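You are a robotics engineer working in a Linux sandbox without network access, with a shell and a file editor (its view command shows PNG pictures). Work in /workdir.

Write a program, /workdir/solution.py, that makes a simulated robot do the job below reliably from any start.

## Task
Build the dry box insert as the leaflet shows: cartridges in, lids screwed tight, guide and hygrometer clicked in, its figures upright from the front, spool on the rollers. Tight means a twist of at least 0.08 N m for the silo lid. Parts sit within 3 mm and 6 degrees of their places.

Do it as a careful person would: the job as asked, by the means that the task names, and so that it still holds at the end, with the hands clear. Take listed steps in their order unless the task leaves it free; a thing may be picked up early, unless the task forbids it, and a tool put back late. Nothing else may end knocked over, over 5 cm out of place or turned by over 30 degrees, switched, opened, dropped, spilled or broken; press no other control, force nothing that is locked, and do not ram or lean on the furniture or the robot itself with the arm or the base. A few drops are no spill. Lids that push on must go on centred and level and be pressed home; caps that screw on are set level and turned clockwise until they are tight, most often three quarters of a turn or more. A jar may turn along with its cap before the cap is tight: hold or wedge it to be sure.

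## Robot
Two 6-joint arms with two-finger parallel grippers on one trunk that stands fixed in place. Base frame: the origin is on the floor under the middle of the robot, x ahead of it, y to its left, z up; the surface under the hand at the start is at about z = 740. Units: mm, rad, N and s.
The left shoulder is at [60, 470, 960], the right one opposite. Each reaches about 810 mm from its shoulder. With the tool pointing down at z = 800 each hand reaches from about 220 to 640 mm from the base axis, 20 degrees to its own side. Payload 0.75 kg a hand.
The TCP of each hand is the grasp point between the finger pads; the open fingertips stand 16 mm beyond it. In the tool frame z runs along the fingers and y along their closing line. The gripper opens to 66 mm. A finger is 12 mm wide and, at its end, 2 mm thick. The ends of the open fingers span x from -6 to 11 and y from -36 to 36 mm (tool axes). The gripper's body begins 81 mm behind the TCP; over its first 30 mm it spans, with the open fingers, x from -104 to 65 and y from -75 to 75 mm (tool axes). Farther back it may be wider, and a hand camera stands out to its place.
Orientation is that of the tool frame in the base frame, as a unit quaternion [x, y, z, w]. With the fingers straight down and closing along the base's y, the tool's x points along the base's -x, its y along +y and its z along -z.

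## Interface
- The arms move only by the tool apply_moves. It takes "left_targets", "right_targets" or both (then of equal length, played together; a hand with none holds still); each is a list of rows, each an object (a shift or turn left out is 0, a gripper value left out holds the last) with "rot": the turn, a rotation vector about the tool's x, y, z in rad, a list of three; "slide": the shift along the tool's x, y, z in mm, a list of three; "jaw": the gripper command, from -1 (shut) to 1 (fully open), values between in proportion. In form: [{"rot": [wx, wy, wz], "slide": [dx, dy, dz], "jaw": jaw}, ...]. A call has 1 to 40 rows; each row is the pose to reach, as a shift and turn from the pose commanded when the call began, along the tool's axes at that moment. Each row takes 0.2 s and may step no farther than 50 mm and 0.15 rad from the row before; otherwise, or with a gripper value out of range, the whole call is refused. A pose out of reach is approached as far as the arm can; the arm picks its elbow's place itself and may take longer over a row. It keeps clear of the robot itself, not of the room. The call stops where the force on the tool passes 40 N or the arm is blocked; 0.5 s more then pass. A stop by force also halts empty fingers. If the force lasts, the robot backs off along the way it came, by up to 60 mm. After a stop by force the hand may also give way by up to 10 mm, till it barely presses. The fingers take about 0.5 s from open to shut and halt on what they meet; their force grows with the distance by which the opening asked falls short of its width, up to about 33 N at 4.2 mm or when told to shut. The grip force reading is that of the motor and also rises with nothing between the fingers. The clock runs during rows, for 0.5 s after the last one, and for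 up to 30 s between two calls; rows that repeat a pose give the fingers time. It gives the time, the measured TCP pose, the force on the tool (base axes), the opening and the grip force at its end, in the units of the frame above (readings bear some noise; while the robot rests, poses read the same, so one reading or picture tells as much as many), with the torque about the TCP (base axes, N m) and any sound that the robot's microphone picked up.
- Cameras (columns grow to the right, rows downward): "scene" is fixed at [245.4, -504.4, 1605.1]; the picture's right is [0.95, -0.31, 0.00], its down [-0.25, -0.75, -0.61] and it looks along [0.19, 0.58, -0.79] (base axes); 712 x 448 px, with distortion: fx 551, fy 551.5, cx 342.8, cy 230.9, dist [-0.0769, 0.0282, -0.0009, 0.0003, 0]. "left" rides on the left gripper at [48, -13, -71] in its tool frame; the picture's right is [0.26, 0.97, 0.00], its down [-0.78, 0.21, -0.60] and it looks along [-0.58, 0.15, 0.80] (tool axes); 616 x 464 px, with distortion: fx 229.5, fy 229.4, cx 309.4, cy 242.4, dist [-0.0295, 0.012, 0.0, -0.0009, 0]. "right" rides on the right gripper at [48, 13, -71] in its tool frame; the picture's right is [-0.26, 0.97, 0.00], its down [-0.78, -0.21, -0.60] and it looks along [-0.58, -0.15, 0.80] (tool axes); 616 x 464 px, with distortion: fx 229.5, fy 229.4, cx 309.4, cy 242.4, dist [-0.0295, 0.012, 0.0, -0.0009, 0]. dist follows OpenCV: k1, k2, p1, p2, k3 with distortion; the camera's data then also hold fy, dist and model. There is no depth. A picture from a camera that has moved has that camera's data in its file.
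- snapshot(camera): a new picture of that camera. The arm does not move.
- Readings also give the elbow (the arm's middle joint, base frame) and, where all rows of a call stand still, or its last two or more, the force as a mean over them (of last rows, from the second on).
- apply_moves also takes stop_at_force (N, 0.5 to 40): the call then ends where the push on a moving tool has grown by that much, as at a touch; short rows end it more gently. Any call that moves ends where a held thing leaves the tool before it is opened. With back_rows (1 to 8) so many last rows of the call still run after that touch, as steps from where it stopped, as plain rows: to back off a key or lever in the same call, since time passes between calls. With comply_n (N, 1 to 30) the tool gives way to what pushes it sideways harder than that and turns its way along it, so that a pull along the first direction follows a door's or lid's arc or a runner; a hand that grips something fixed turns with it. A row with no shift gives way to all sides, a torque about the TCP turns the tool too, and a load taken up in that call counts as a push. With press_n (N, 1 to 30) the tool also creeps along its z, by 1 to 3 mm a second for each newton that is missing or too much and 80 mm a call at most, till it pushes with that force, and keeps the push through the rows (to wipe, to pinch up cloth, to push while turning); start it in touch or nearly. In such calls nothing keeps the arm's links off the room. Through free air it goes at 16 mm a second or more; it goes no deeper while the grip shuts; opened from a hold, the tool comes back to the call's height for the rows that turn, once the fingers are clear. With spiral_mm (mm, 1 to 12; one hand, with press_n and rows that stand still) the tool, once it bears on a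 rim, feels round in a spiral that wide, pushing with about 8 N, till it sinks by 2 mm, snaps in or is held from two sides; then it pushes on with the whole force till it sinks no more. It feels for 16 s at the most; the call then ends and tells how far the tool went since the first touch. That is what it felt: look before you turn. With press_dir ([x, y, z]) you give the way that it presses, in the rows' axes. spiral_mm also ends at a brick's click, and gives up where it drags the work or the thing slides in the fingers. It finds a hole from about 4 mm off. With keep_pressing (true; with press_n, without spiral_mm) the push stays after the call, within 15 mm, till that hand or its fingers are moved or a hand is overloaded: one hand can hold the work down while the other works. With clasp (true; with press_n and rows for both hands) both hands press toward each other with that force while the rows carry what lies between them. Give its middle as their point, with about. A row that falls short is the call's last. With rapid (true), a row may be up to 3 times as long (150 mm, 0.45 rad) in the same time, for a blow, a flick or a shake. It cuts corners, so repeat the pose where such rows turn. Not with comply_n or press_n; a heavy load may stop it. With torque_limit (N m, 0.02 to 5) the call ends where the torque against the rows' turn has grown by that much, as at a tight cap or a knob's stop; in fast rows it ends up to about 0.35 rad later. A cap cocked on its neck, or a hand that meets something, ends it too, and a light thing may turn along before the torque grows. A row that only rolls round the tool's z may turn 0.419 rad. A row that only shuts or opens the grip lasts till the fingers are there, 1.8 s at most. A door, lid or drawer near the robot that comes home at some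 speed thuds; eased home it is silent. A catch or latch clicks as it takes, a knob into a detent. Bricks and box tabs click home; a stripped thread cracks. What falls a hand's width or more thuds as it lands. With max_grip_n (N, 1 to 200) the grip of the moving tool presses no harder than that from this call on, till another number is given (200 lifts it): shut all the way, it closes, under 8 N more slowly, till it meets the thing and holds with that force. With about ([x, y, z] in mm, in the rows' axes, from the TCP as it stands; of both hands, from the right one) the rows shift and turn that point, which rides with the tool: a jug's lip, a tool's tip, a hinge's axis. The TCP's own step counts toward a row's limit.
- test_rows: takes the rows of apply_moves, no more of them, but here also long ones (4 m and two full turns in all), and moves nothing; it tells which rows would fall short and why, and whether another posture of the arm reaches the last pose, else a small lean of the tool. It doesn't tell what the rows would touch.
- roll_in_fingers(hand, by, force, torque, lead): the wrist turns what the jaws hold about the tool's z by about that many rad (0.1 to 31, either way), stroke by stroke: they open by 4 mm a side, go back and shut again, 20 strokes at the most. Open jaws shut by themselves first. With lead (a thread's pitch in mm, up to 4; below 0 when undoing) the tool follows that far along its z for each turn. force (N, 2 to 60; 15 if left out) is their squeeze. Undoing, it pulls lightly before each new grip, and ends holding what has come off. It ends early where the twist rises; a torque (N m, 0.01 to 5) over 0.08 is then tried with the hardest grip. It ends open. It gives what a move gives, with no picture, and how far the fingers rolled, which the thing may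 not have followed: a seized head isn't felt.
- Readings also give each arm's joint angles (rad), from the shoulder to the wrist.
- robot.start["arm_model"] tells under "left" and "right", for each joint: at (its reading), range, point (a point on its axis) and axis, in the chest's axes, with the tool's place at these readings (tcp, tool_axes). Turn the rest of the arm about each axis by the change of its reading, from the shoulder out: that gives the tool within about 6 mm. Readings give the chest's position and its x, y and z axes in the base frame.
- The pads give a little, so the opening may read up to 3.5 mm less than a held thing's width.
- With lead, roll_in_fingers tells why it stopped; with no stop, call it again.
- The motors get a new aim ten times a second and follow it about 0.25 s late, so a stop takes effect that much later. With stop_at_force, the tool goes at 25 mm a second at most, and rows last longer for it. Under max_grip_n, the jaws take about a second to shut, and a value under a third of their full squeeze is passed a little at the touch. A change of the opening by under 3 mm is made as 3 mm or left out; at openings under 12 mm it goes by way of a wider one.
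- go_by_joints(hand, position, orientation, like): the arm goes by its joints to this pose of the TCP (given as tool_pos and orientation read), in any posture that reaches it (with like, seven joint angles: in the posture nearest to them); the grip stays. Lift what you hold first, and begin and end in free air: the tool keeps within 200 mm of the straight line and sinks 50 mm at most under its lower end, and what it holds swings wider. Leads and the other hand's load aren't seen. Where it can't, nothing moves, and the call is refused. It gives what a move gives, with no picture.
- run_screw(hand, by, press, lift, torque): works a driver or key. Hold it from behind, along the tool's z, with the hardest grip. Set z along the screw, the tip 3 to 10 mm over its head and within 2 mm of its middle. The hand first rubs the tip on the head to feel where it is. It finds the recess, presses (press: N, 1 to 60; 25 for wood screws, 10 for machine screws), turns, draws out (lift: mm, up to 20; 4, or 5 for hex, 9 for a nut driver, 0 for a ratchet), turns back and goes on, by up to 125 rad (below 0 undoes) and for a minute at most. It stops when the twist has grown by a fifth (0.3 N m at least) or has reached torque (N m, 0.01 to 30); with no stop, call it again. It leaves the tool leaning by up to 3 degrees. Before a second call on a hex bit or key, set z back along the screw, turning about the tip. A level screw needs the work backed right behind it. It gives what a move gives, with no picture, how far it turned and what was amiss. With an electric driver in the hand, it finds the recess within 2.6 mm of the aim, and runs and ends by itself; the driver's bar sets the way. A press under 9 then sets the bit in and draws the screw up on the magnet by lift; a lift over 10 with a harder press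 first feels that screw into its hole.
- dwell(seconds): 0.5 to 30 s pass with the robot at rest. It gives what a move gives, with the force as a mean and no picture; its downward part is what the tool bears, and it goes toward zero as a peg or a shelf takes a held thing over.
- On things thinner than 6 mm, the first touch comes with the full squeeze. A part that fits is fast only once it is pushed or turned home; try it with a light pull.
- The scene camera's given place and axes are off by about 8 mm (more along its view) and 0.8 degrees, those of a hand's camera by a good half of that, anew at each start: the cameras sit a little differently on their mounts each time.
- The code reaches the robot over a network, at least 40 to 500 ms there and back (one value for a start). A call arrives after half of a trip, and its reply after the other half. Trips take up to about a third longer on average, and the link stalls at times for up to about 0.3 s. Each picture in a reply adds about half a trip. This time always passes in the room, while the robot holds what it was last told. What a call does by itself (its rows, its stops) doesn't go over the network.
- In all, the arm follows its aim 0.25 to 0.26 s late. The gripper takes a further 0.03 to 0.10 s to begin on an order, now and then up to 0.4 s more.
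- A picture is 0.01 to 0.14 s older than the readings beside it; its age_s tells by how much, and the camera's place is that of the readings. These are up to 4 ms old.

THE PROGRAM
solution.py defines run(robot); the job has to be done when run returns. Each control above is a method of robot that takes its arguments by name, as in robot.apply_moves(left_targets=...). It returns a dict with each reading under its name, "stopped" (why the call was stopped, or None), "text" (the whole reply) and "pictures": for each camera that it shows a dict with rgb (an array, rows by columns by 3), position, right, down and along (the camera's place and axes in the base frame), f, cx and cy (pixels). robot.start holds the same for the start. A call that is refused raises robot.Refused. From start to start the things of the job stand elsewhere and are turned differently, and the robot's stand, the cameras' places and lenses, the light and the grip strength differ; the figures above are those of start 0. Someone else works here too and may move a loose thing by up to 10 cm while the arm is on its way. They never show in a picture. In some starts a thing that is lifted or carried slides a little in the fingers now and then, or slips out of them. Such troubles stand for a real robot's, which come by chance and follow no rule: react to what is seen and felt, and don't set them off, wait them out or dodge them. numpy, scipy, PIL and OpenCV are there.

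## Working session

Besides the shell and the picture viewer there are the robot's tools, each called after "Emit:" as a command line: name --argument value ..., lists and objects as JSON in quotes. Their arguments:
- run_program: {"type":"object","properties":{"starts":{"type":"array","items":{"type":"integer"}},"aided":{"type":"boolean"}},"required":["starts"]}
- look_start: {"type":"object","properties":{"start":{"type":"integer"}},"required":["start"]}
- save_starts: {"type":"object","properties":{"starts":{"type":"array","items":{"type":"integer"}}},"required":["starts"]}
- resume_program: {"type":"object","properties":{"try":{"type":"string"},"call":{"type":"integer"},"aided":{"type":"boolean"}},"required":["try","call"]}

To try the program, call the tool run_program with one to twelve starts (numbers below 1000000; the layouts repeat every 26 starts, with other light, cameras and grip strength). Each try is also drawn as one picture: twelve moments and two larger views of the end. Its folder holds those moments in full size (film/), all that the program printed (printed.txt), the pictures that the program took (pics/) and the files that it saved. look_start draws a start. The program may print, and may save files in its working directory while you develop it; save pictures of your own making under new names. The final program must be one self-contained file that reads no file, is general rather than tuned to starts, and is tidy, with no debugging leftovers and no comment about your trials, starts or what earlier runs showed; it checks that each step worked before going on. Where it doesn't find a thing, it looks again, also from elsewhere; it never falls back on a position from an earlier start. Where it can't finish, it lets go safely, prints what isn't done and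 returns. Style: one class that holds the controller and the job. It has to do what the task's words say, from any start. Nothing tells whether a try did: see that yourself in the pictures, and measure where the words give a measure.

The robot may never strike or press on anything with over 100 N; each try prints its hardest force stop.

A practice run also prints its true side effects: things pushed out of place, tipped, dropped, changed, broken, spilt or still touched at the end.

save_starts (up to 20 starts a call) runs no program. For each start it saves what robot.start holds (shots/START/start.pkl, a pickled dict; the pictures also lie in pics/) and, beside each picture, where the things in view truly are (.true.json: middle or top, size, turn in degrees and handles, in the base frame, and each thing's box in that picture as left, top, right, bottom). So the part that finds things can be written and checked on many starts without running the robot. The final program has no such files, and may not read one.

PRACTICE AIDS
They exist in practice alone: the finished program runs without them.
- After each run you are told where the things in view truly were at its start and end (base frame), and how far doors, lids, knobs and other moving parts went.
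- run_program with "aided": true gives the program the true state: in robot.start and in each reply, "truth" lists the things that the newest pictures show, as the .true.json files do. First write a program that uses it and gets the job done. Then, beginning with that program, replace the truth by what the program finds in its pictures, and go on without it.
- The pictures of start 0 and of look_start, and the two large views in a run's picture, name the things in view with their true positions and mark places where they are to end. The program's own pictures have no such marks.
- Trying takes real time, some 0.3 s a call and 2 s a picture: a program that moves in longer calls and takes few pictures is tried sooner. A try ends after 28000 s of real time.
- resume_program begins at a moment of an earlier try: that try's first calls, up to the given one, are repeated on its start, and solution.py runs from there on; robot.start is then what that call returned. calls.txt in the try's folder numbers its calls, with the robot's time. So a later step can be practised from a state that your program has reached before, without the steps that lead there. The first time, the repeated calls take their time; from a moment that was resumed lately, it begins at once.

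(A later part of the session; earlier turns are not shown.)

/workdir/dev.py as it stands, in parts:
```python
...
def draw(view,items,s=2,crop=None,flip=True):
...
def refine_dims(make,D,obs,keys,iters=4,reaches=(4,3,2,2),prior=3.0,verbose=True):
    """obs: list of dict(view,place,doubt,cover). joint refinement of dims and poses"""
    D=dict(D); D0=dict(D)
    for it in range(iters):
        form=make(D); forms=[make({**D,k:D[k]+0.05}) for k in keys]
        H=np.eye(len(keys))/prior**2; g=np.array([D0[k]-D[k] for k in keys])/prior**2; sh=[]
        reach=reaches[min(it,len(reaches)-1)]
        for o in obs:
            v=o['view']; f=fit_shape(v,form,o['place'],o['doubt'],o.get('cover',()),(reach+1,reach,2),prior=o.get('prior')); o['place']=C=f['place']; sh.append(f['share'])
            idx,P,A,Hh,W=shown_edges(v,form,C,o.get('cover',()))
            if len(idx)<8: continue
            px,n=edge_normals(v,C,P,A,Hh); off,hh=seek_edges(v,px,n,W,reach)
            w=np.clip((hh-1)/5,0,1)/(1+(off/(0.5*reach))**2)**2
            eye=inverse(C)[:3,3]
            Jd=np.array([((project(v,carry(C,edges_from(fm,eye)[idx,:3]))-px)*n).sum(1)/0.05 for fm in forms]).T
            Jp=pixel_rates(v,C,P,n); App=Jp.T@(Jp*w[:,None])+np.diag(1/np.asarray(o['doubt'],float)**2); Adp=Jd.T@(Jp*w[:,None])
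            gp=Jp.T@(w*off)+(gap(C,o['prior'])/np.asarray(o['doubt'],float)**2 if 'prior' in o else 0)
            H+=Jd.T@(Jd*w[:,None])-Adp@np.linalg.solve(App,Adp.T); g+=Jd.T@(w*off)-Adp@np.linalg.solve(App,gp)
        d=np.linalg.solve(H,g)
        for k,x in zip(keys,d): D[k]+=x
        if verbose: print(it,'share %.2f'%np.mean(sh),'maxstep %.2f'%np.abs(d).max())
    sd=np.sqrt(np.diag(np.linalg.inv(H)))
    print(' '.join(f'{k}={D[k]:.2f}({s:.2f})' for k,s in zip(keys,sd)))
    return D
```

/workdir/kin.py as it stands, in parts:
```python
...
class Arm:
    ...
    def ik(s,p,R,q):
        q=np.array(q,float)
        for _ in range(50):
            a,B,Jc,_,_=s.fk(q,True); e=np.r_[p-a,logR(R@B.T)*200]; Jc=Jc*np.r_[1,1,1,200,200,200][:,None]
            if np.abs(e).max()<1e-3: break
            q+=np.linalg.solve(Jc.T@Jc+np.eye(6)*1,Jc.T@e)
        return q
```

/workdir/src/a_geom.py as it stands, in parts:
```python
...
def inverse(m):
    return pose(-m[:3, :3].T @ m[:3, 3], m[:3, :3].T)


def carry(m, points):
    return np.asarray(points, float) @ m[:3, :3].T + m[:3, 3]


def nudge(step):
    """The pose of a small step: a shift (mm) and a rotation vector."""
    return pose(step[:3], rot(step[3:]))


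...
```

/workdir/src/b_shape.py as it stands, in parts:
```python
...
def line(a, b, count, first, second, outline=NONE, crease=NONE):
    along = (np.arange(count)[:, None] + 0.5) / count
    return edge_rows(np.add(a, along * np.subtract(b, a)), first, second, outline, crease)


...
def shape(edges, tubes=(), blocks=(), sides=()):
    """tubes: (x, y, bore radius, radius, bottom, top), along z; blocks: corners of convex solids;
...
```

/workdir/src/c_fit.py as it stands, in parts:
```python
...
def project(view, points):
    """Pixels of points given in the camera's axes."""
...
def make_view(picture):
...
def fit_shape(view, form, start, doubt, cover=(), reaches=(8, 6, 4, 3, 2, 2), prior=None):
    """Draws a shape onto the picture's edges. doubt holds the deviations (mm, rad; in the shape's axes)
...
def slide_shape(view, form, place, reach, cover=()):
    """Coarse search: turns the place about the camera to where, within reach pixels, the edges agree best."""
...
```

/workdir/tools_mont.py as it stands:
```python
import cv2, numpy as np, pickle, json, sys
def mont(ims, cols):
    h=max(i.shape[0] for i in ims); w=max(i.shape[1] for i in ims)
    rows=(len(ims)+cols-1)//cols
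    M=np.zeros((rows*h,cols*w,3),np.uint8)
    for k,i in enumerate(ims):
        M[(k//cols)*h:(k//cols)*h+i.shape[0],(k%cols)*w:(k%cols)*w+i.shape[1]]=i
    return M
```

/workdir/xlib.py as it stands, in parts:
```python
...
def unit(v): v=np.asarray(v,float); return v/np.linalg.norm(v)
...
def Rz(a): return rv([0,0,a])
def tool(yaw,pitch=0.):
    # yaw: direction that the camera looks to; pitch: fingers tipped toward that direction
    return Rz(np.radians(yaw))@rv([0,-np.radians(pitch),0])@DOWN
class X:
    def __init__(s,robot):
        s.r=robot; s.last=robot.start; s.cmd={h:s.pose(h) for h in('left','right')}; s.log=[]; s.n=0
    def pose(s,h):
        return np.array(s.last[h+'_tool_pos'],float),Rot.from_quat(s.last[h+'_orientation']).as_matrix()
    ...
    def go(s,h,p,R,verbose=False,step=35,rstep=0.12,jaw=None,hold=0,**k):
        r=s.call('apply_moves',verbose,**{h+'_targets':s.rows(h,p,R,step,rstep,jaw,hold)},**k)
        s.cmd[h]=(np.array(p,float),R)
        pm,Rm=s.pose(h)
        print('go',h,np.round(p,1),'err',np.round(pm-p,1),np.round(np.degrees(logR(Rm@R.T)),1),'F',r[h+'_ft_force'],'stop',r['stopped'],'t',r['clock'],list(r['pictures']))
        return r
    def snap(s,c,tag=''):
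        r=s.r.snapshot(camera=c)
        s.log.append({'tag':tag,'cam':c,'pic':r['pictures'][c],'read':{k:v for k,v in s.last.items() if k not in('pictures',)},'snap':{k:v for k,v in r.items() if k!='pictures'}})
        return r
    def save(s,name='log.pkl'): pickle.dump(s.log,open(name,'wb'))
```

View /workdir/v/a.png

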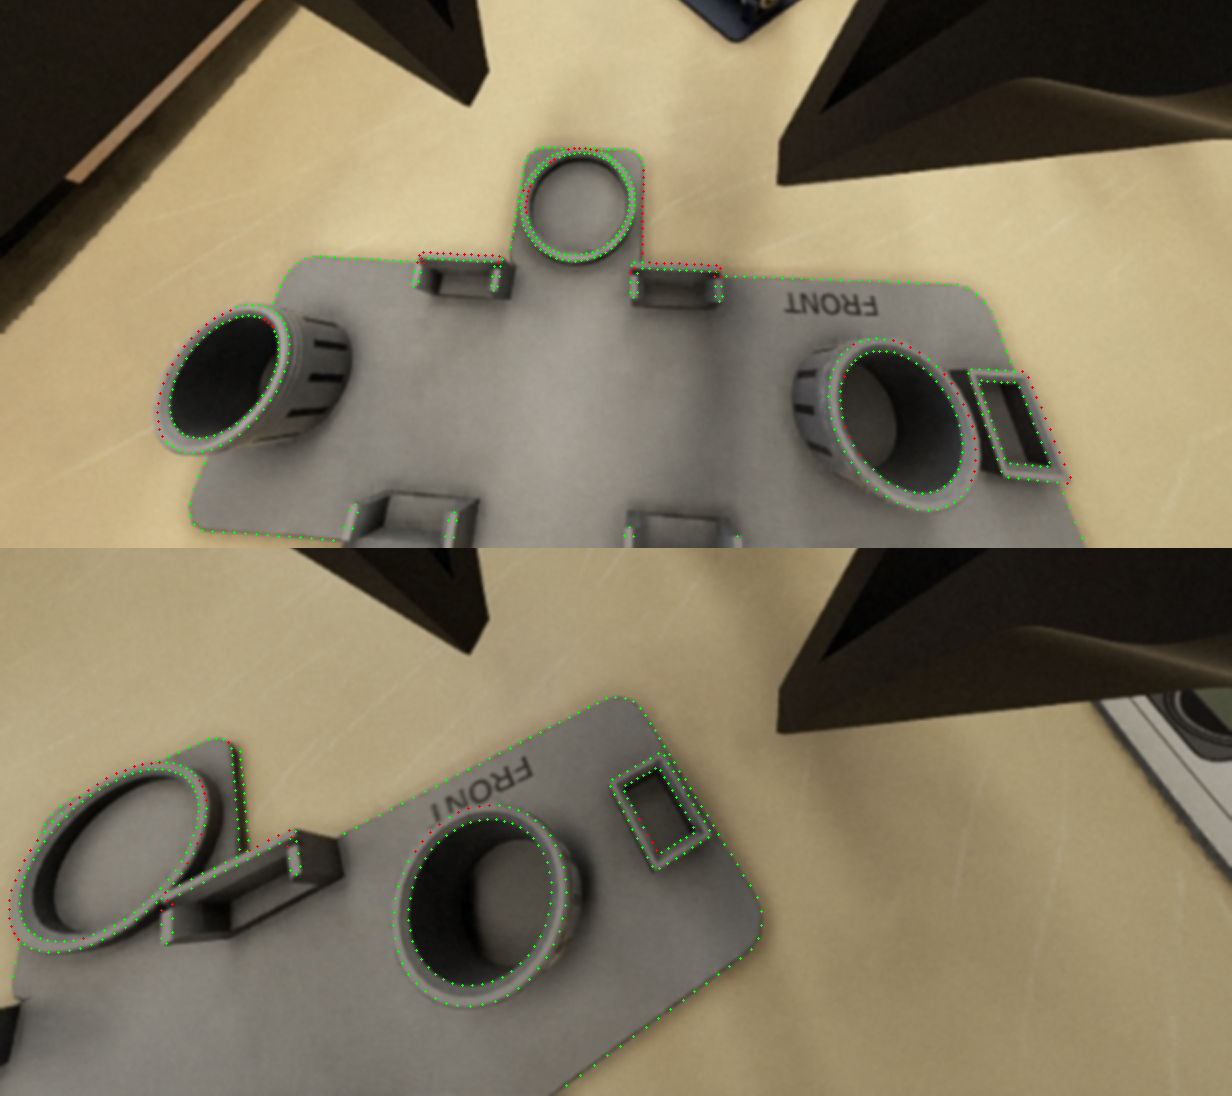

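```bash
cd /workdir
python3 - <<'E'
s=open('xlib.py').read()
s=s.replace("s.log=[]; s.n=0","s.log=[]; s.n=0; s.moves=[]")
s=s.replace("        pm,Rm=s.pose(h)\n        print(","        pm,Rm=s.pose(h); s.moves.append(dict(h=h,p=np.array(p,float),R=R,k=k,read={a:b for a,b in r.items() if a not in('pictures','text','truth')}))\n        print(")
s=s.replace("def save(s,name='log.pkl'): pickle.dump(s.log,open(name,'wb'))","def save(s,name='log.pkl'): pickle.dump(s.log,open(name,'wb')); pickle.dump(s.moves,open('moves.pkl','wb'))")
s+='''
def truth(r,name): return [t for t in r['truth'] if t['name']==name]
def chassis_frame(r):
    t=truth(r,'insert chassis')[0]; R=Rz(np.radians(t['yaw'])); return np.array([*t['centre'][:2],740.])+R@[18.5,27,0],R
'''
open('xlib.py','w').write(s)
E
cat xlib.py > solution.py; cat >> solution.py <<'E'
def run(robot):
    x=X(robot); rng=np.random.default_rng(1)
    c,Rc=chassis_frame(robot.start)
    x.go('right',[330,-480,950],tool(-30,-20)); x.go('left',[330,520,950],tool(30,-20))
    for h in('left','right'):
        for jaw in(0.4,-0.2,-0.7,-1,1):
            x.go(h,*x.cmd[h],jaw=jaw,hold=3); x.snap(h,'fing')
    for h,sg in(('left',1),('right',-1)):
        x.go(h,[330,sg*300,950],tool(0))
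        sh=np.array([60,sg*470,0])
        for k in range(12):
            while 1:
                yaw=rng.uniform(-90,90)-sg*45; pit=rng.choice([0,0,15,30]); R=tool(yaw,pit)
                tgt=c+Rc@[rng.uniform(-100,100),rng.uniform(-30,10),0]
                d=unit(R@[-0.2,0,1]); p=tgt-d*rng.uniform(110,200)
                w=p-R[:,2]*200
                if np.linalg.norm(w-sh-[0,0,960])<585 and p[2]>835 and p[0]>220: break
            x.go(h,p,R,hold=2); x.snap(h,'ch')
        x.go(h,[400,sg*150,900],tool(-sg*30))
        p=np.array([400,sg*150,900.])
        for ax in range(3):
            for st in [2]*6+[-2]*12+[2]*6:
                p[ax]+=st*(1.5 if ax==2 else 1); x.go(h,p,tool(-sg*30))
        x.go(h,[330,sg*450,950],tool(0))
    x.snap('scene')
    # drag the chassis
    s=c+Rc@[99,0,0]; s2=c+Rc@[-99,0,0]
    if np.linalg.norm(s2[:2]-[60,470])<np.linalg.norm(s[:2]-[60,470]): s=s2
    R=tool(-50)
    x.go('left',s+[0,0,120],R); x.snap('left','pre'); x.go('left',s+[0,0,36],R,step=15); x.snap('left','pre')
    x.go('left',s+[0,0,36],R,jaw=-1,hold=3,verbose=True); x.snap('left','held')
    x.go('left',s+[0,70,38],Rz(0.6)@R,step=10,rstep=.05,verbose=True); x.snap('left','held')
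    x.go('left',*x.cmd['left'],jaw=1,hold=3); x.go('left',s+[0,70,150],Rz(0.6)@R); x.snap('scene')
    x.save()
E
```

```text
(no output)
```

Emit:
run_program --starts '[7,9]' --aided true

```text
start 7: the program ran to its end; ended at 235 s after 232 calls; force stops 0; side effects: none; picture: runs/006_start7/film.png
truly, at the start (base frame, mm): insert chassis middle [366.0, 13.0, 762.0], turned -30.0 degrees; spool roller middle [428.0, 308.0, 760.0], turned -2.0 degrees; spool roller middle [426.0, 253.0, 760.0], turned -2.0 degrees; desiccant cartridge middle [417.0, -193.0, 767.0], turned -106.0 degrees; desiccant cartridge middle [489.0, -229.0, 767.0], turned -76.0 degrees; sample spool middle [641.0, 314.0, 815.0], turned -98.0 degrees; silo lid middle [563.0, -184.0, 754.0], turned -64.0 degrees; silo lid middle [662.0, -282.0, 754.0], turned 139.0 degrees; hygrometer middle [623.0, -102.0, 750.0], turned 34.0 degrees; filament guide middle [429.0, 360.0, 785.0], turned -92.0 degrees; roller rest middle [427.0, 302.0, 750.0], turned -92.0 degrees; spool chock middle [641.0, 314.0, 752.0], turned -98.0 degrees
truly, at the end (base frame, mm): insert chassis middle [390.0, 118.0, 762.0], turned 3.0 degrees; spool roller middle [428.0, 308.0, 760.0], turned -2.0 degrees; spool roller middle [426.0, 253.0, 760.0], turned -2.0 degrees; desiccant cartridge middle [417.0, -193.0, 767.0], turned -106.0 degrees; sample spool middle [641.0, 314.0, 815.0], turned -98.0 degrees; silo lid middle [563.0, -184.0, 754.0], turned -64.0 degrees; silo lid middle [662.0, -282.0, 754.0], turned 139.0 degrees; hygrometer middle [623.0, -102.0, 750.0], turned 34.0 degrees; filament guide middle [429.0, 360.0, 785.0], turned -92.0 degrees; roller rest middle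 [427.0, 302.0, 750.0], turned -92.0 degrees; spool chock middle [641.0, 314.0, 752.0], turned -98.0 degrees
  -0.1] F [-0.6, -0.1, -3.8] stop None t 218.8 []
go right [ 330 -450  950] err [ 2.7  2.  -2.7] [0.8 0.  0.1] F [6.2, 0.4, 0.0] stop None t 221.2 []
go left [309.8  76.6 860. ] err [1.  1.3 3.6] [-0.2 -0.3  0.2] F [-3.5, 5.2, 0.0] stop None t 224.2 []
go left [309.8  76.6 776. ] err [ 3.4 -2.8  5. ] [-0.6 -0.5  0.2] F [0.5, -0.4, 2.3] stop None t 226.2 []
apply_moves {} 0.8s [] 
 clock: 228.1
left_tool_pos: [312.3, 73.7, 780.3]
left_orientation: [0.421, 0.907, -0.003, 0.005]
left_ft_force: [-2.9, 3.5, 5.8]
left_mean force: [-1.25, 2.42, 4.75]
left_wrist_torque: [-0.14, -0.2, 0.0]
left_opening: 36.3
left_gripper_force: 33.4
left_joint angles: [1.004, 0.651, 0.0, 1.573, -0.002, 0.906, 0.134]
left_elbow: [183.1, 277.1, 1162.0]
right_tool_pos: [331.2, -448.2, 947.3]
right_orientation: [-0.001, 1.0, 0.008, -0.001]
right_ft_force: [5.3, 0.6, -0.7]
right_mean force: [4.22, 0.51, -0.92]
right_wrist_torque: [-0.06, -0.09, 0.01]
right_opening: 65.9
right_gripper_force: 0.0
right_joint angles: [0.07, -0.206, 0.0, 2.183, 0.017, 1.166, 0.059]
right_elbow: [56.9, -470.1, 1265.8]
left joints allow a turn about the tool's z of: [3.142, -2.793]
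chest position: [-0.3, 0.1, 960.0]
chest axes: [[1.0, 0.0, 0.0001], [0.0, 1.0, 0.0], [-0.0001, 0.0, 1.0]]
go left [309.8  76.6 776. ] err [ 2.5 -2.9  4.3] [-0.6 -0.4  0.2] F [-2.9, 3.5, 5.8] stop None t 228.1 []
apply_moves {} 2.0s [] 
 clock: 231.3
left_tool_pos: [309.4, 138.0, 780.5]
left_orientation: [0.145, 0.989, -0.004, 0.007]
left_ft_force: [4.9, -8.9, 2.2]
left_wrist_torque: [0.3, 0.18, -0.05]
left_opening: 36.3
left_gripper_force: 32.6
left_joint angles: [0.929, 0.515, 0.0, 1.84, -0.005, 0.773, 0.641]
left_elbow: [180.0, 310.0, 1192.0]
right_tool_pos: [331.2, -448.0, 947.2]
right_orientation: [-0.001, 1.0, 0.008, -0.001]
right_ft_force: [3.0, -0.4, -1.4]
right_wrist_torque: [-0.05, -0.07, 0.01]
right_opening: 65.9
right_gripper_force: 0.0
right_joint angles: [0.07, -0.206, 0.0, 2.185, 0.017, 1.166, 0.059]
right_elbow: [56.9, -470.1, 1265.8]
left joints allow a turn about the tool's z of: [3.665, -2.269]
chest position: [-0.2, -0.0, 960.0]
chest axes: [[1.0, 0.0, 0.0], [0.0, 1.0, 0.0001], [0.0, -0.0001, 1.0]]
go left [309.8 146.6 778. ] err [-0.4 -8.6  2.5] [-0.6 -0.7 -1.1] F [4.9, -8.9, 2.2] stop None t 231.3 []
go left [309.8 146.6 778. ] err [ 1.2 -2.6  0.9] [-0.  -0.3 -0.1] F [2.0, -2.4, 0.2] stop None t 233.0 []
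go left [309.8 146.6 890. ] err [-1.5  1.5 -8.4] [ 0.9  0.3 -0.1] F [-0.5, -0.6, -4.4] stop None t 234.4 []

start 9: the program ran to its end; ended at 270 s after 232 calls; force stops 0; side effects: none; picture: runs/006_start9/film.png
truly, at the start (base frame, mm): insert chassis middle [370.0, 14.0, 762.0], turned -99.0 degrees; spool roller middle [470.0, 306.0, 760.0], turned 23.0 degrees; spool roller middle [492.0, 256.0, 760.0], turned 23.0 degrees; desiccant cartridge middle [522.0, -136.0, 767.0], turned -76.0 degrees; desiccant cartridge middle [477.0, -259.0, 767.0], turned -92.0 degrees; sample spool middle [617.0, 222.0, 815.0], turned -92.0 degrees; silo lid middle [601.0, -210.0, 754.0], turned 10.0 degrees; silo lid middle [680.0, -198.0, 754.0], turned 177.0 degrees; hygrometer middle [672.0, -120.0, 750.0], turned -72.0 degrees; filament guide middle [450.0, 354.0, 785.0], turned -67.0 degrees; roller rest middle [473.0, 301.0, 750.0], turned -67.0 degrees; spool chock middle [617.0, 222.0, 752.0], turned -92.0 degrees
truly, at the end (base frame, mm): insert chassis middle [411.0, 64.0, 762.0], turned -67.0 degrees; spool roller middle [470.0, 306.0, 760.0], turned 23.0 degrees; spool roller middle [492.0, 256.0, 760.0], turned 23.0 degrees; desiccant cartridge middle [522.0, -136.0, 767.0], turned -76.0 degrees; desiccant cartridge middle [477.0, -259.0, 767.0], turned -92.0 degrees; sample spool middle [617.0, 222.0, 815.0], turned -92.0 degrees; silo lid middle [601.0, -210.0, 754.0], turned 10.0 degrees; silo lid middle [680.0, -198.0, 754.0], turned 177.0 degrees; hygrometer middle [672.0, -120.0, 750.0], turned -72.0 degrees; roller rest middle [473.0, 301.0, 750.0], turned -67.0 degrees; spool chock middle [617.0, 222.0, 752.0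], turned -92.0 degrees
.8, -3.5] stop None t 252.1 []
go right [ 330 -450  950] err [ 1.5  1.6 -1.4] [0.6 0.2 0.1] F [6.1, 0.6, 0.4] stop None t 254.7 []
go left [409.3  89.3 860. ] err [-2.3  1.2  1.8] [-0.2 -0.2  0.1] F [-6.3, 7.5, -0.4] stop None t 258.0 []
go left [409.3  89.3 776. ] err [ 1.1 -3.5  7.2] [-0.7 -0.4 -0.1] F [1.1, -0.4, 2.7] stop None t 260.3 []
apply_moves {} 1.1s [] 
 clock: 262.5
left_tool_pos: [410.3, 85.8, 782.3]
left_orientation: [0.424, 0.906, -0.004, 0.006]
left_ft_force: [-4.4, 3.9, 5.2]
left_mean force: [-2.18, 2.02, 4.53]
left_wrist_torque: [-0.47, 0.2, -0.04]
left_opening: 36.8
left_gripper_force: 33.5
left_joint angles: [0.831, 0.792, 0.0, 1.288, 0.003, 1.049, -0.047]
left_elbow: [232.1, 282.1, 1127.9]
right_tool_pos: [330.1, -448.9, 948.4]
right_orientation: [-0.001, 1.0, 0.005, -0.004]
right_ft_force: [5.1, 0.2, -1.1]
right_mean force: [4.15, 0.39, -0.72]
right_wrist_torque: [-0.03, -0.08, -0.01]
right_opening: 66.0
right_gripper_force: 0.1
right_joint angles: [0.07, -0.208, 0.0, 2.182, 0.012, 1.175, 0.063]
right_elbow: [56.0, -469.9, 1266.0]
left joints allow a turn about the tool's z of: [2.967, -2.967]
chest position: [-0.1, -0.1, 960.1]
chest axes: [[1.0, 0.0, 0.0001], [0.0, 1.0, 0.0], [-0.0001, 0.0, 1.0]]
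go left [409.3  89.3 776. ] err [ 1.  -3.5  6.3] [-0.7 -0.4 -0.2] F [-4.4, 3.9, 5.2] stop None t 262.5 []
apply_moves {} 2.5s [] 
 clock: 266.0
left_tool_pos: [406.3, 146.4, 781.8]
left_orientation: [0.153, 0.988, -0.007, 0.006]
left_ft_force: [6.4, -9.1, 3.5]
left_wrist_torque: [0.3, 0.21, -0.17]
left_opening: 36.8
left_gripper_force: 32.6
left_joint angles: [0.749, 0.656, 0.0, 1.557, 0.009, 0.911, 0.435]
left_elbow: [229.2, 312.9, 1161.2]
right_tool_pos: [329.8, -448.9, 948.4]
right_orientation: [-0.001, 1.0, 0.005, -0.004]
right_ft_force: [3.5, -0.3, -1.5]
right_wrist_torque: [-0.01, -0.07, 0.05]
right_opening: 66.0
right_gripper_force: 0.1
right_joint angles: [0.07, -0.209, 0.0, 2.183, 0.012, 1.176, 0.063]
right_elbow: [56.0, -469.9, 1266.0]
left joints allow a turn about the tool's z of: [3.491, -2.618]
chest position: [-0.1, -0.2, 960.1]
chest axes: [[1.0, 0.0, 0.0001], [0.0, 1.0, 0.0001], [-0.0001, -0.0001, 1.0]]
go left [409.3 159.3 778. ] err [ -3.  -12.9   3.8] [-0.9 -0.6 -2. ] F [6.4, -9.1, 3.5] stop None t 266.0 []
go left [409.3 159.3 778. ] err [ 2.1 -2.9  2. ] [-0.6 -0.1 -0.1] F [2.9, -2.1, 0.8] stop None t 268.2 []
go left [409.3 159.3 890. ] err [ -3.1   2.3 -11.1] [ 0.6  1.3 -0. ] F [-1.3, 0.2, -3.7] stop None t 269.7 []
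```

```bash
cd /workdir; cat > an_fric.py <<'E'
from dev import *
import kin
for s in(7,9):
    st=pickle.load(open(f'shots/{s}/start.pkl','rb')); M=pickle.load(open(f'runs/006_start{s}/moves.pkl','rb'))
    for h in('left','right'):
        A=kin.Arm(st['arm_model'][h],np.array([0,0,960.])); rows=[]; prev=None
        for m in M:
            if m['h']!=h: continue
            q=np.array(m['read'][h+'_joint angles'])[kin.J]; qc=A.ik(m['p'],m['R'],q)
            rows.append((qc,q))
        rows=np.array(rows); e=(rows[:,1]-rows[:,0])*1000; dq=np.diff(rows[:,1],axis=0)*1000
        print(s,h)
        if s==7 and h=='left':
            for k in list(range(7,20))+list(range(20,44,2))+list(range(68,92,2)): print('  cmd',np.round((rows[k,0]-rows[k-1,0])*1000),'moved',np.round(dq[k-1]),'err',np.round(e[k]))
        for j in range(6):
            up=e[1:,j][dq[:,j]>3]; dn=e[1:,j][dq[:,j]<-3]
            print('  j',j,'up %.1f±%.1f (%d) down %.1f±%.1f (%d)'%(np.median(up),up.std(),len(up),np.median(dn),dn.std(),len(dn)))
E
python3 an_fric.py
```

```text
7 left
  cmd [ 538.  231.  249. -703. -915.  431.] moved [ 532.  236.  228. -711. -903.  426.] err [-10.  -4. -10.   1.  10.  -8.]
  cmd [ -259.   249.  -485.   924.   165. -1354.] moved [ -251.   244.  -473.   922.   161. -1341.] err [-3. -9.  2. -1.  6.  5.]
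  cmd [ -287.   433.  -849.   299.  1023. -1441.] moved [ -281.   435.  -846.   300.  1017. -1441.] err [ 4. -7.  6. -0.  0.  5.]
  cmd [ 202. -491.  993.  134. -939.  634.] moved [ 195. -466.  979.  133. -928.  630.] err [-3. 19. -8. -2. 11.  1.]
  cmd [   2.  358. -817. -423.  654.  135.] moved [   0.  338. -817. -417.  654.  134.] err [-5. -1. -8.  5. 11.  1.]
  cmd [  16.  168. -214.  -47.   -5.  265.] moved [  18.  173. -220.  -53.   -5.  264.] err [ -3.   4. -14.  -2.  11.  -0.]
  cmd [ -26. -172.  178.   83.  172. -775.] moved [ -20. -150.  182.   81.  159. -768.] err [  3.  26. -11.  -3.  -2.   6.]
  cmd [ 426.   83. -206. -529.  122. 3067.] moved [ 419.   47. -183. -528.  115. 3056.] err [ -4. -10.  13.  -2. -10.  -4.]
  cmd [ -200.  -293.   527.   195.  -472. -1275.] moved [ -195.  -263.   509.   192.  -461. -1262.] err [ 0. 21. -5. -5.  1.  8.]
  cmd [ 111.  156. -267. -148.  204.  691.] moved [ 113.  129. -256. -150.  205.  687.] err [ 2. -7.  6. -7.  3.  4.]
  cmd [ -69. -116.  175.  215.  103. -796.] moved [ -66.  -84.  160.  217.  101. -792.] err [ 4. 26. -9. -5.  0.  8.]
  cmd [ 26.  38. -63.   1.  25. 805.] moved [ 21.   9. -54.  -2.  29. 796.] err [-1. -3.  0. -8.  4. -2.]
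  cmd [-288. -126.  229.   -0. -103. -717.] moved [-290. -103.  218.    7. -101. -710.] err [ -3.  20. -11.  -0.   6.   5.]
  cmd [-3.  5. -8. -0.  3. -3.] moved [ 0. -2.  0.  0.  0. -2.] err [-0. 13. -3. -0.  3.  6.]
  cmd [-3.  5. -8. -0.  3. -3.] moved [ 0.  0. -7.  0.  1. -1.] err [ 6.  4.  1. -0.  1.  7.]
  cmd [-3.  5. -8. -0.  3. -3.] moved [-4.  0. -9.  0.  4. -3.] err [ 4. -6.  3. -0.  1.  6.]
  cmd [ 3. -5.  8.  0. -3.  3.] moved [0. 0. 0. 0. 0. 0.] err [-1. -1. -2. -0.  1.  2.]
  cmd [ 3. -5.  8.  0. -3.  3.] moved [4. 0. 7. 0. 0. 3.] err [ -2.   9. -11.  -0.   7.   1.]
  cmd [ 3. -5.  8.  0. -3.  3.] moved [ 3.  0.  9.  0. -5.  4.] err [ -2.  18. -13.  -0.   7.   1.]
  cmd [ 3. -5.  8.  0. -3.  3.] moved [ 4. -3.  6.  0. -4.  4.] err [ -2.  25. -13.  -0.   7.   2.]
  cmd [ 3. -5.  8.  0. -3.  3.] moved [ 2. -5.  7.  0. -4.  2.] err [ -3.  25. -14.  -0.   8.   2.]
  cmd [ 3. -5.  7.  0. -3.  3.] moved [ 2. -3.  7.  0. -5.  2.] err [ -4.  24. -14.  -0.   7.   1.]
  cmd [-3.  5. -7. -0.  3. -3.] moved [ 0.  0.  0.  0.  0. -2.] err [ 0. 17. -3. -0.  4.  3.]
  cmd [-3.  5. -8. -0.  3. -3.] moved [-2.  0. -7.  0.  2. -4.] err [ 4.  8.  3. -2. -0.  5.]
  cmd [-3.  5. -8. -0.  3. -3.] moved [-1.  0. -5.  0.  5. -2.] err [ 5. -1.  6. -2.  2.  7.]
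  cmd [-0. -4. -5. -0.  8.  0.] moved [ 0. -1.  1.  0.  2. -2.] err [ 6. 23. -6. -2. -1.  6.]
  cmd [-0. -3. -5. -0.  8.  0.] moved [ 0. -2. -5.  0. 12.  0.] err [ 6. 26. -1. -2.  2.  6.]
  cmd [-0. -3. -5. -0.  8.  0.] moved [ 0. -2. -9.  0. 11.  0.] err [ 6. 26. -3. -2.  3.  6.]
  cmd [ 0.  3.  5.  0. -9. -0.] moved [ 0.  0.  0.  0. -1.  0.] err [ 4. 21. -7. -2. 10.  6.]
  cmd [ 0.  3.  5.  0. -8. -0.] moved [ 0.  0.  6.  0. -9.  0.] err [  4.  14. -11.  -2.   7.   6.]
  cmd [ 0.  3.  5.  0. -8. -0.] moved [ 0.  0.  4.  0. -5.  0.] err [ 4.  7. -9. -2.  8.  6.]
  cmd [ 0.  4.  5.  0. -8. -0.] moved [ 0.  0.  7.  0. -7.  0.] err [ 4.  0. -9. -2.  9.  6.]
  cmd [-0.  4.  5.  0. -8. -0.] moved [ 0.  0.  5.  0. -9.  0.] err [ 4. -7. -9. -2.  7.  6.]
  cmd [-0.  4.  4.  0. -8. -0.] moved [ 0.  3.  5.  0. -9.  0.] err [ 4. -8. -8. -2.  7.  6.]
  cmd [-0. -4. -4. -0.  8.  0.] moved [0. 2. 0. 0. 0. 0.] err [ 4. -1. -6. -2.  2.  6.]
  cmd [ 0. -4. -4. -0.  8.  0.] moved [ 0.  0.  0.  0. 13.  0.] err [ 4.  7.  2. -2.  2.  6.]
  cmd [-0. -4. -5. -0.  8.  0.] moved [ 0.  0. -4.  0.  7.  0.] err [ 4. 14.  5. -2. -3.  6.]
  j 0 up -2.3±2.1 (21) down 4.0±3.9 (21)
  j 1 up -6.3±2.9 (22) down 22.4±9.3 (17)
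  j 2 up -10.3±4.3 (39) down 2.7±4.6 (32)
  j 3 up -1.4±4.5 (8) down -0.4±6.2 (8)
  j 4 up 1.6±3.8 (31) down 6.7±3.9 (31)
  j 5 up 1.3±3.0 (24) down 6.1±4.5 (20)
7 right
  j 0 up -2.6±2.1 (20) down 1.5±2.2 (16)
  j 1 up -5.9±3.2 (14) down 21.7±9.5 (18)
  j 2 up -7.4±4.2 (35) down 5.6±3.5 (32)
  j 3 up -6.1±8.6 (6) down -0.1±5.6 (7)
  j 4 up -2.0±2.0 (28) down 5.1±4.0 (24)
  j 5 up -1.7±2.7 (17) down 3.6±4.5 (18)
9 left
  j 0 up -1.2±1.4 (23) down 2.9±5.1 (22)
  j 1 up -10.9±2.1 (20) down 17.2±8.0 (18)
  j 2 up -5.5±4.9 (37) down 12.8±3.6 (30)
  j 3 up 0.5±6.4 (9) down 2.0±5.8 (7)
  j 4 up -5.1±3.6 (27) down 1.5±2.0 (30)
  j 5 up 2.4±5.0 (24) down 7.6±6.0 (25)
9 right
  j 0 up -3.9±1.6 (19) down 1.6±1.4 (18)
  j 1 up -8.1±2.3 (24) down 20.7±10.7 (17)
  j 2 up -5.3±4.5 (34) down 8.0±2.9 (35)
  j 3 up -5.4±7.0 (6) down 3.8±4.7 (7)
  j 4 up -1.9±1.8 (27) down 4.1±3.1 (27)
  j 5 up -6.9±3.6 (21) down -0.4±4.4 (17)
```

```bash
cd /workdir; python3 -c "
from dev import *
L=pickle.load(open('runs/006_start7/log.pkl','rb'))
ims=[]
for i in (4,1,3,9,6,8):
    im=cv2.rotate((255*(L[i]['pic']['rgb'][...,::-1]/255)**0.55).astype(np.uint8),cv2.ROTATE_180)[:330].copy(); ims.append(im); print(L[i]['read'][L[i]['cam']+'_opening'])
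    for x in range(0,616,50):
        for y in range(0,330,50): cv2.circle(im,(x,y),2 if x%100==0 and y%100==0 else 1,(0,0,255),-1)
cv2.imwrite('v/a.png',mont(ims,3))
"
```

```text
65.9
25.9
0.0
65.9
25.9
0.0
```

View /workdir/v/a.png

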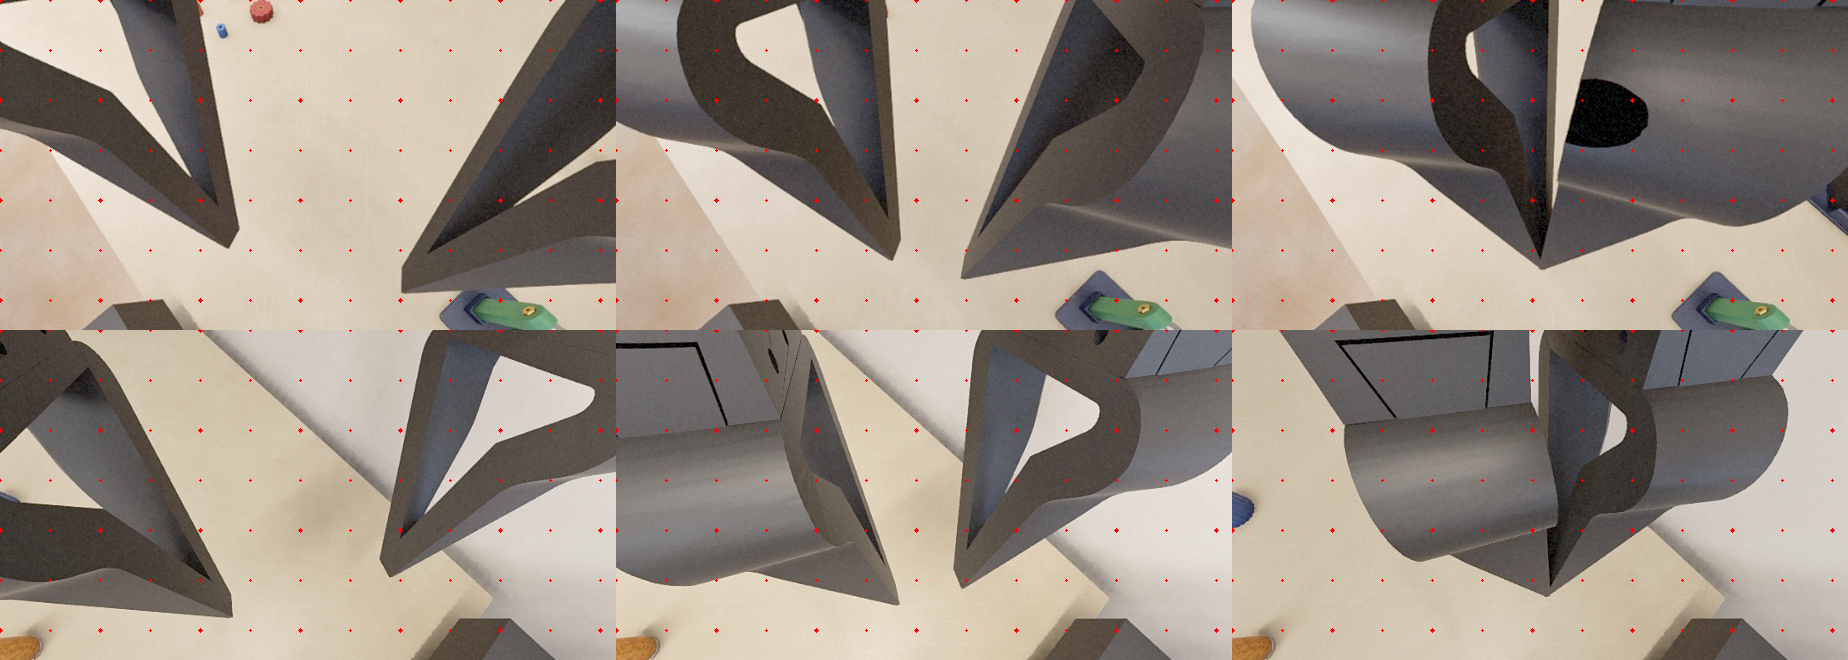

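```bash
cd /workdir; python3 - <<'E'
s=open('dev.py').read()
s=s.replace("        form=make(D); forms=[make({**D,k:D[k]+0.05}) for k in keys]\n","        cache={}\n")
s=s.replace("            v=o['view']; f=fit_shape(","            a=o.get('arg',())\n            if a not in cache: cache[a]=(make(D,*a),[make({**D,k:D[k]+0.05},*a) for k in keys])\n            form,forms=cache[a]\n            v=o['view']; f=fit_shape(")
s+='''
def toolT(r,h): return pose(r[h+'_tool_pos'],Rotation.from_quat(r[h+'_orientation']).as_matrix())
DEG=np.array([1,1,1,57.3,57.3,57.3])
'''
open('dev.py','w').write(s)
E
cat > m_finger.py <<'E'
from dev import *
from scipy.optimize import least_squares
L=pickle.load(open('runs/006_start7/log.pkl','rb'))
# bootstrap from hand-picked pixels (rotated picture coords)
picks=[(4,1,'A',(238,228)),(4,1,'B',(230,247)),(4,-1,'A',(402,267)),(4,-1,'B',(402,292)),(1,1,'A',(284,240)),(1,1,'B',(276,260)),(1,-1,'B',(346,278)),(3,1,'B',(310,269)),
(9,1,'A',(231,265)),(9,1,'B',(232,287)),(9,-1,'A',(380,228)),(9,-1,'B',(389,247)),(6,-1,'A',(338,238)),(6,-1,'B',(346,258)),(6,1,'B',(282,274)),(8,1,'B',(317,267))]
lines=[(4,1,'U',(195,0)),(4,-1,'U',(555,25)),(1,1,'U',(268,0)),(1,-1,'U',(450,5)),(9,1,'U',(110,40)),(9,-1,'U',(418,40)),(6,-1,'U',(356,50)),
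(4,1,'O',(60,148)),(4,-1,'O',(615,283)),(1,1,'O',(110,152)),(1,-1,'O',(550,242)),(9,1,'O',(0,268)),(9,-1,'O',(550,153)),(6,1,'O',(135,242)),(6,-1,'O',(470,188)),(3,1,'O',(190,172)),(3,-1,'O',(450,220))]
def res(p):
    xa,xb,xu,yu,xo,yo=p[:6]; out=[p[6:9]/3,p[9:12]/3]
    def px(i,s,P):
        h=L[i]['cam']; v=make_view(L[i]['pic']) if 'v' not in L[i] else L[i]['v']; L[i]['v']=v; r=L[i]['read']
        P=np.array(P,float)*[1,s,1]+[0,s*r[h+'_opening']/2,0]+(p[6:9] if h=='left' else p[9:12])
        return [615,463]-project(v,carry(inverse(v['given'])@toolT(r,h),P))
    for i,s,k,uv in picks: out.append(px(i,s,(xa if k=='A' else xb,0,16))-uv)
    for i,s,k,uv in lines:
        a,b=px(i,s,[(xa,0,16),(xu,yu,-40)] if k=='U' else [(xb,1,16),(xo,yo,-20)]); d=unit(b-a); out.append([d[0]*(uv-a)[1]-d[1]*(uv-a)[0]])
    return np.concatenate(out)
s=least_squares(res,[-6,6,-15,0,20,20,0,0,0,0,0,0]); print(s.x,s.fun)
xa,xb,xu,yu,xo,yo=s.x[:6]
D=dict(xa=xa,xb=xb,xu=xu,yu=yu,xo=xo,yo=yo,yb=1.0,ya=0.,zt=16.,yt=0.)
def make(D,op):
    g=type('o',(),D); E=[]
    for s in(-1,1):
        m=np.array([1,s,1.]); o=np.array([0,s*op/2,0])
        E.append(line(m*(g.xa,g.ya,g.zt)+o,m*(g.xu,g.yu,-40)+o,40,*dirs(m*(g.xu-g.xa,g.yu-g.ya,-56),-s*EY,-EX),-LIGHT,-LIGHT))
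        E.append(line(m*(g.xa,g.yt,g.zt)+o,m*(g.xb,g.yt,g.zt)+o,8,-s*EY,EZ,-LIGHT,-LIGHT))
        E.append(line(m*(g.xb,g.yb,g.zt)+o,m*(g.xo,g.yo,-20)+o,40,*dirs(m*(g.xo-g.xb,g.yo-g.yb,-36),EX,s*EY+EZ),-LIGHT,-LIGHT)[:32])
    return shape(E)
def dirs(t,a,b):
    t=unit(t); return [unit(v-t*(t@v)) for v in(a,b)]
obs=[]
def add(pic,r,h):
    v=make_view(pic); C=inverse(v['given'])@toolT(r,h); op=round(r[h+'_opening']); form=make(D,op)
    C1,sc=slide_shape(v,form,C,24); db=[2.5,2.5,2.5,.006,.006,.006]
    f=fit_shape(v,form,C1,db,reaches=(20,16,12,8,6,4),prior=C); obs.append(dict(view=v,place=f['place'],prior=C,doubt=db,arg=(op,),h=h))
for st in range(26):
    r=pickle.load(open(f'shots/{st}/start.pkl','rb'))
    for h in('left','right'): add(r['pictures'][h],r,h)
for st in(7,9):
    L=pickle.load(open(f'runs/006_start{st}/log.pkl','rb'))
    for i in(4,0,9,5): add(L[i]['pic'],L[i]['read'],L[i]['cam'])
D=refine_dims(make,D,obs,[k for k in D if k not in('zt',)],8,(6,4,4,3,2))
G=np.array([gap(o['prior'],o['place'])*DEG for o in obs])
for k in(0,1): print(G[k:52:2].mean(0),G[k:52:2].std(0))
print(G[[14,52,53,15,54,55,18,56,57,19,58,59]])
print(np.array([fit_shape(o['view'],make(D,*o['arg']),o['place'],o['doubt'],reaches=(2,))['share'] for o in obs]))
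cv2.imwrite('v/a.png',mont([draw(obs[i]['view'],[(make(D,*obs[i]['arg']),obs[i]['place'])],1)[:330] for i in(0,1,52,55)],2))
E
python3 m_finger.py
```

```text
[  2.31  11.96 -18.53   6.11  18.83  17.68   1.48  -5.08 -10.06  -1.48  -1.3   -1.09] [ 0.49 -1.69 -3.35 -0.49 -0.43 -0.36  0.35  0.36 -2.23  1.1   1.45 -0.42  0.98 -0.5   1.64 -1.32  1.71 -0.11  0.78 -1.22  0.32 -0.46 -1.53 -0.69 -0.9  -0.27 -0.61  2.1   0.34  1.35 -1.08  2.07 -1.26
  1.53  0.51  0.62 -2.64 -0.29  0.65  2.35 -1.67 -2.07 -0.44 -2.28 -0.56  4.18  2.59 -2.43  2.85 -2.8  -6.59 -1.16  4.5   5.33 -2.75]
0 share 0.91 maxstep 3.68
1 share 0.31 maxstep 5.48
2 share 0.32 maxstep 2.22
3 share 0.32 maxstep 1.47
4 share 0.32 maxstep 0.26
5 share 0.32 maxstep 1.05
6 share 0.32 maxstep 1.36
7 share 0.33 maxstep 1.21
xa=-5.42(0.48) xb=10.36(0.58) xu=-24.85(0.56) yu=5.19(0.23) xo=5.95(0.68) yo=26.77(1.37) yb=-9.05(1.04) ya=0.05(0.18) yt=-0.12(0.12)
[ 0.01 -1.18 -0.72  0.    0.03  0.04] [2.9  2.55 3.75 0.18 0.08 0.1 ]
[-0.12 -0.46 -0.85  0.04  0.01 -0.04] [2.58 1.66 4.17 0.14 0.06 0.11]
[[ 0.83 -4.63 -8.73  0.05  0.02 -0.04]
 [ 2.12 -4.7  -8.7   0.01  0.01  0.01]
 [ 2.63 -6.32  0.88 -0.11 -0.    0.14]
 [ 0.25 -1.33 -0.83  0.1   0.03 -0.08]
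 [ 1.08  0.02 -3.22  0.46 -0.14 -0.2 ]
 [ 2.14 -0.79 -2.16  0.6  -0.09 -0.27]
 [-5.5  -1.32  4.69 -0.25 -0.06  0.12]
 [-2.98 -0.4   0.65 -0.27 -0.22  0.13]
 [-1.94 -0.22  6.44 -0.28 -0.24  0.26]
 [-7.14 -3.62  9.44 -0.16  0.06 -0.23]
 [-9.04 -2.79  1.61 -0.25  0.05  0.07]
 [-7.71 -3.07  8.84 -0.23 -0.02 -0.03]]
[0.47 0.09 0.17 0.11 0.47 0.29 0.42 0.34 0.56 0.67 0.41 0.55 0.32 0.11 0.1  0.15 0.16 0.38 0.36 0.76 0.39 0.51 0.36 0.42 0.39 0.17 0.14 0.42 0.45 0.3  0.3  0.11 0.17 0.36 0.41 0.31 0.12 0.07 0.21
 0.43 0.36 0.12 0.42 0.18 0.44 0.16 0.39 0.42 0.35 0.11 0.18 0.14 0.08 0.33 0.31 0.35 0.54 0.72 0.56 0.77]
```

View /workdir/v/a.png

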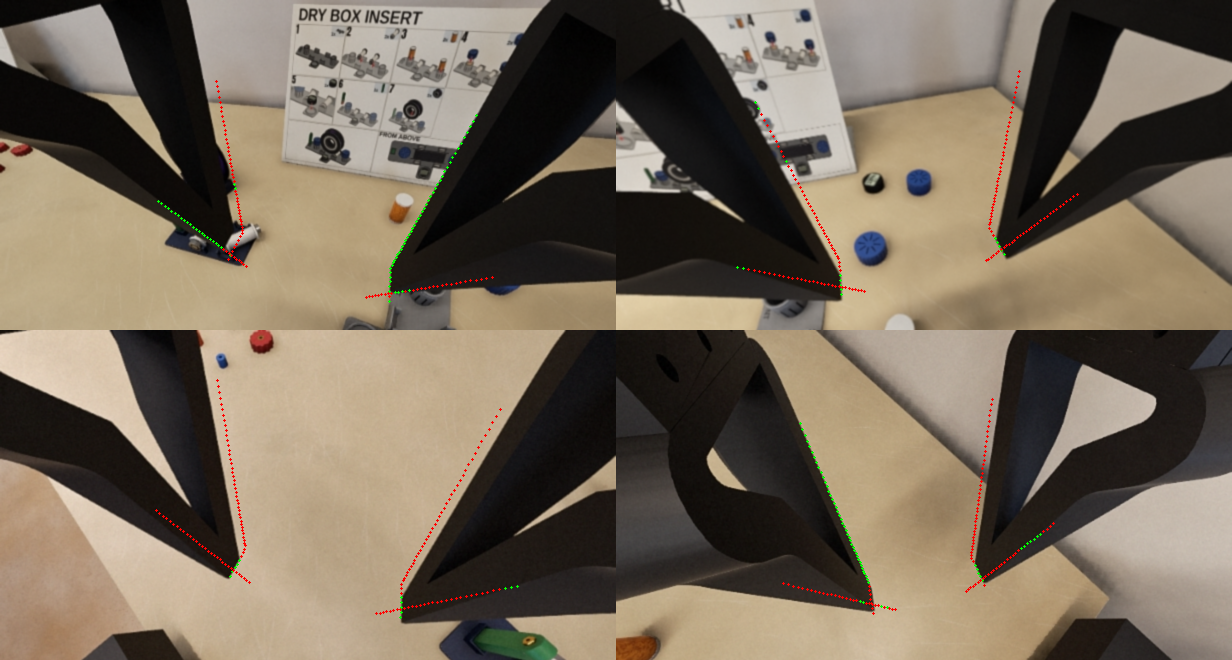

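```bash
cd /workdir; python3 - <<'E'
s=open('dev.py').read()
s=s.replace("            H+=Jd.T@","            o['back']=(np.linalg.solve(App,gp),np.linalg.solve(App,Adp.T))\n            H+=Jd.T@")
s=s.replace("        for k,x in zip(keys,d): D[k]+=x\n","        for k,x in zip(keys,d): D[k]+=x\n        for o in obs:\n            if 'back' in o: b=o.pop('back'); o['place']=o['place']@nudge(b[0]-b[1]@d)\n")
open('dev.py','w').write(s)
E
sed -i 's/db=\[2.5,2.5,2.5,.006,.006,.006\]/db=[3,3,4,.02,.02,.02]/; s/8,(6,4,4,3,2))/10,(6,4,4,3,2),prior=10)/' m_finger.py; python3 m_finger.py | tail -n +3
```

```text
0 share 0.91 maxstep 3.57
1 share 0.96 maxstep 0.33
2 share 0.96 maxstep 0.03
3 share 0.96 maxstep 0.07
4 share 0.96 maxstep 0.04
5 share 0.96 maxstep 0.01
6 share 0.96 maxstep 0.00
7 share 0.96 maxstep 0.00
8 share 0.96 maxstep 0.01
9 share 0.96 maxstep 0.00
xa=-0.94(0.50) xb=8.44(0.49) xu=-21.00(0.69) yu=4.89(0.30) xo=15.95(0.52) yo=16.37(0.84) yb=1.63(0.63) ya=-0.58(0.19) yt=-0.48(0.18)
[ 0.18 -0.97 -0.94  0.09  0.    0.  ] [3.63 2.84 5.22 0.36 0.26 0.69]
[ 0.55 -0.62 -0.84  0.04  0.09 -0.08] [4.31 1.92 4.77 0.21 0.27 0.22]
[[  4.51  -4.73  -9.76   0.15   0.18   0.45]
 [  4.85  -4.74  -9.67   0.18   0.16   0.4 ]
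 [  5.39  -4.47 -10.15   0.19  -0.02   0.48]
 [  2.45  -1.11  -1.62   0.31  -0.17  -0.22]
 [  1.9   -1.32  -1.51   0.35  -0.25  -0.34]
 [  2.03  -1.26  -2.13   0.48  -0.35  -0.33]
 [ -6.03  -0.49   5.39  -0.15  -0.42   0.3 ]
 [ -5.51  -0.28   5.72  -0.11  -0.45   0.42]
 [ -5.25  -0.46   4.32  -0.2   -0.65   0.47]
 [-10.61  -3.25   7.87  -0.27   0.26  -0.  ]
 [-11.32  -2.77   7.31  -0.45   0.19  -0.02]
 [-10.88  -2.71   6.68  -0.34  -0.07   0.01]]
[0.81 0.95 0.94 1.   0.91 0.99 0.85 0.97 0.99 0.98 0.88 1.   0.97 0.97 0.89 0.96 0.91 1.   0.87 1.   1.   0.99 0.97 1.   0.93 0.99 0.82 0.97 0.89 0.99 0.94 1.   0.98 1.   1.   0.97 0.96 0.99 0.97
 0.99 0.84 0.99 0.97 0.98 0.91 0.99 0.83 1.   0.88 1.   0.97 0.97 0.96 1.   1.   1.   1.   1.   1.   1.  ]
```

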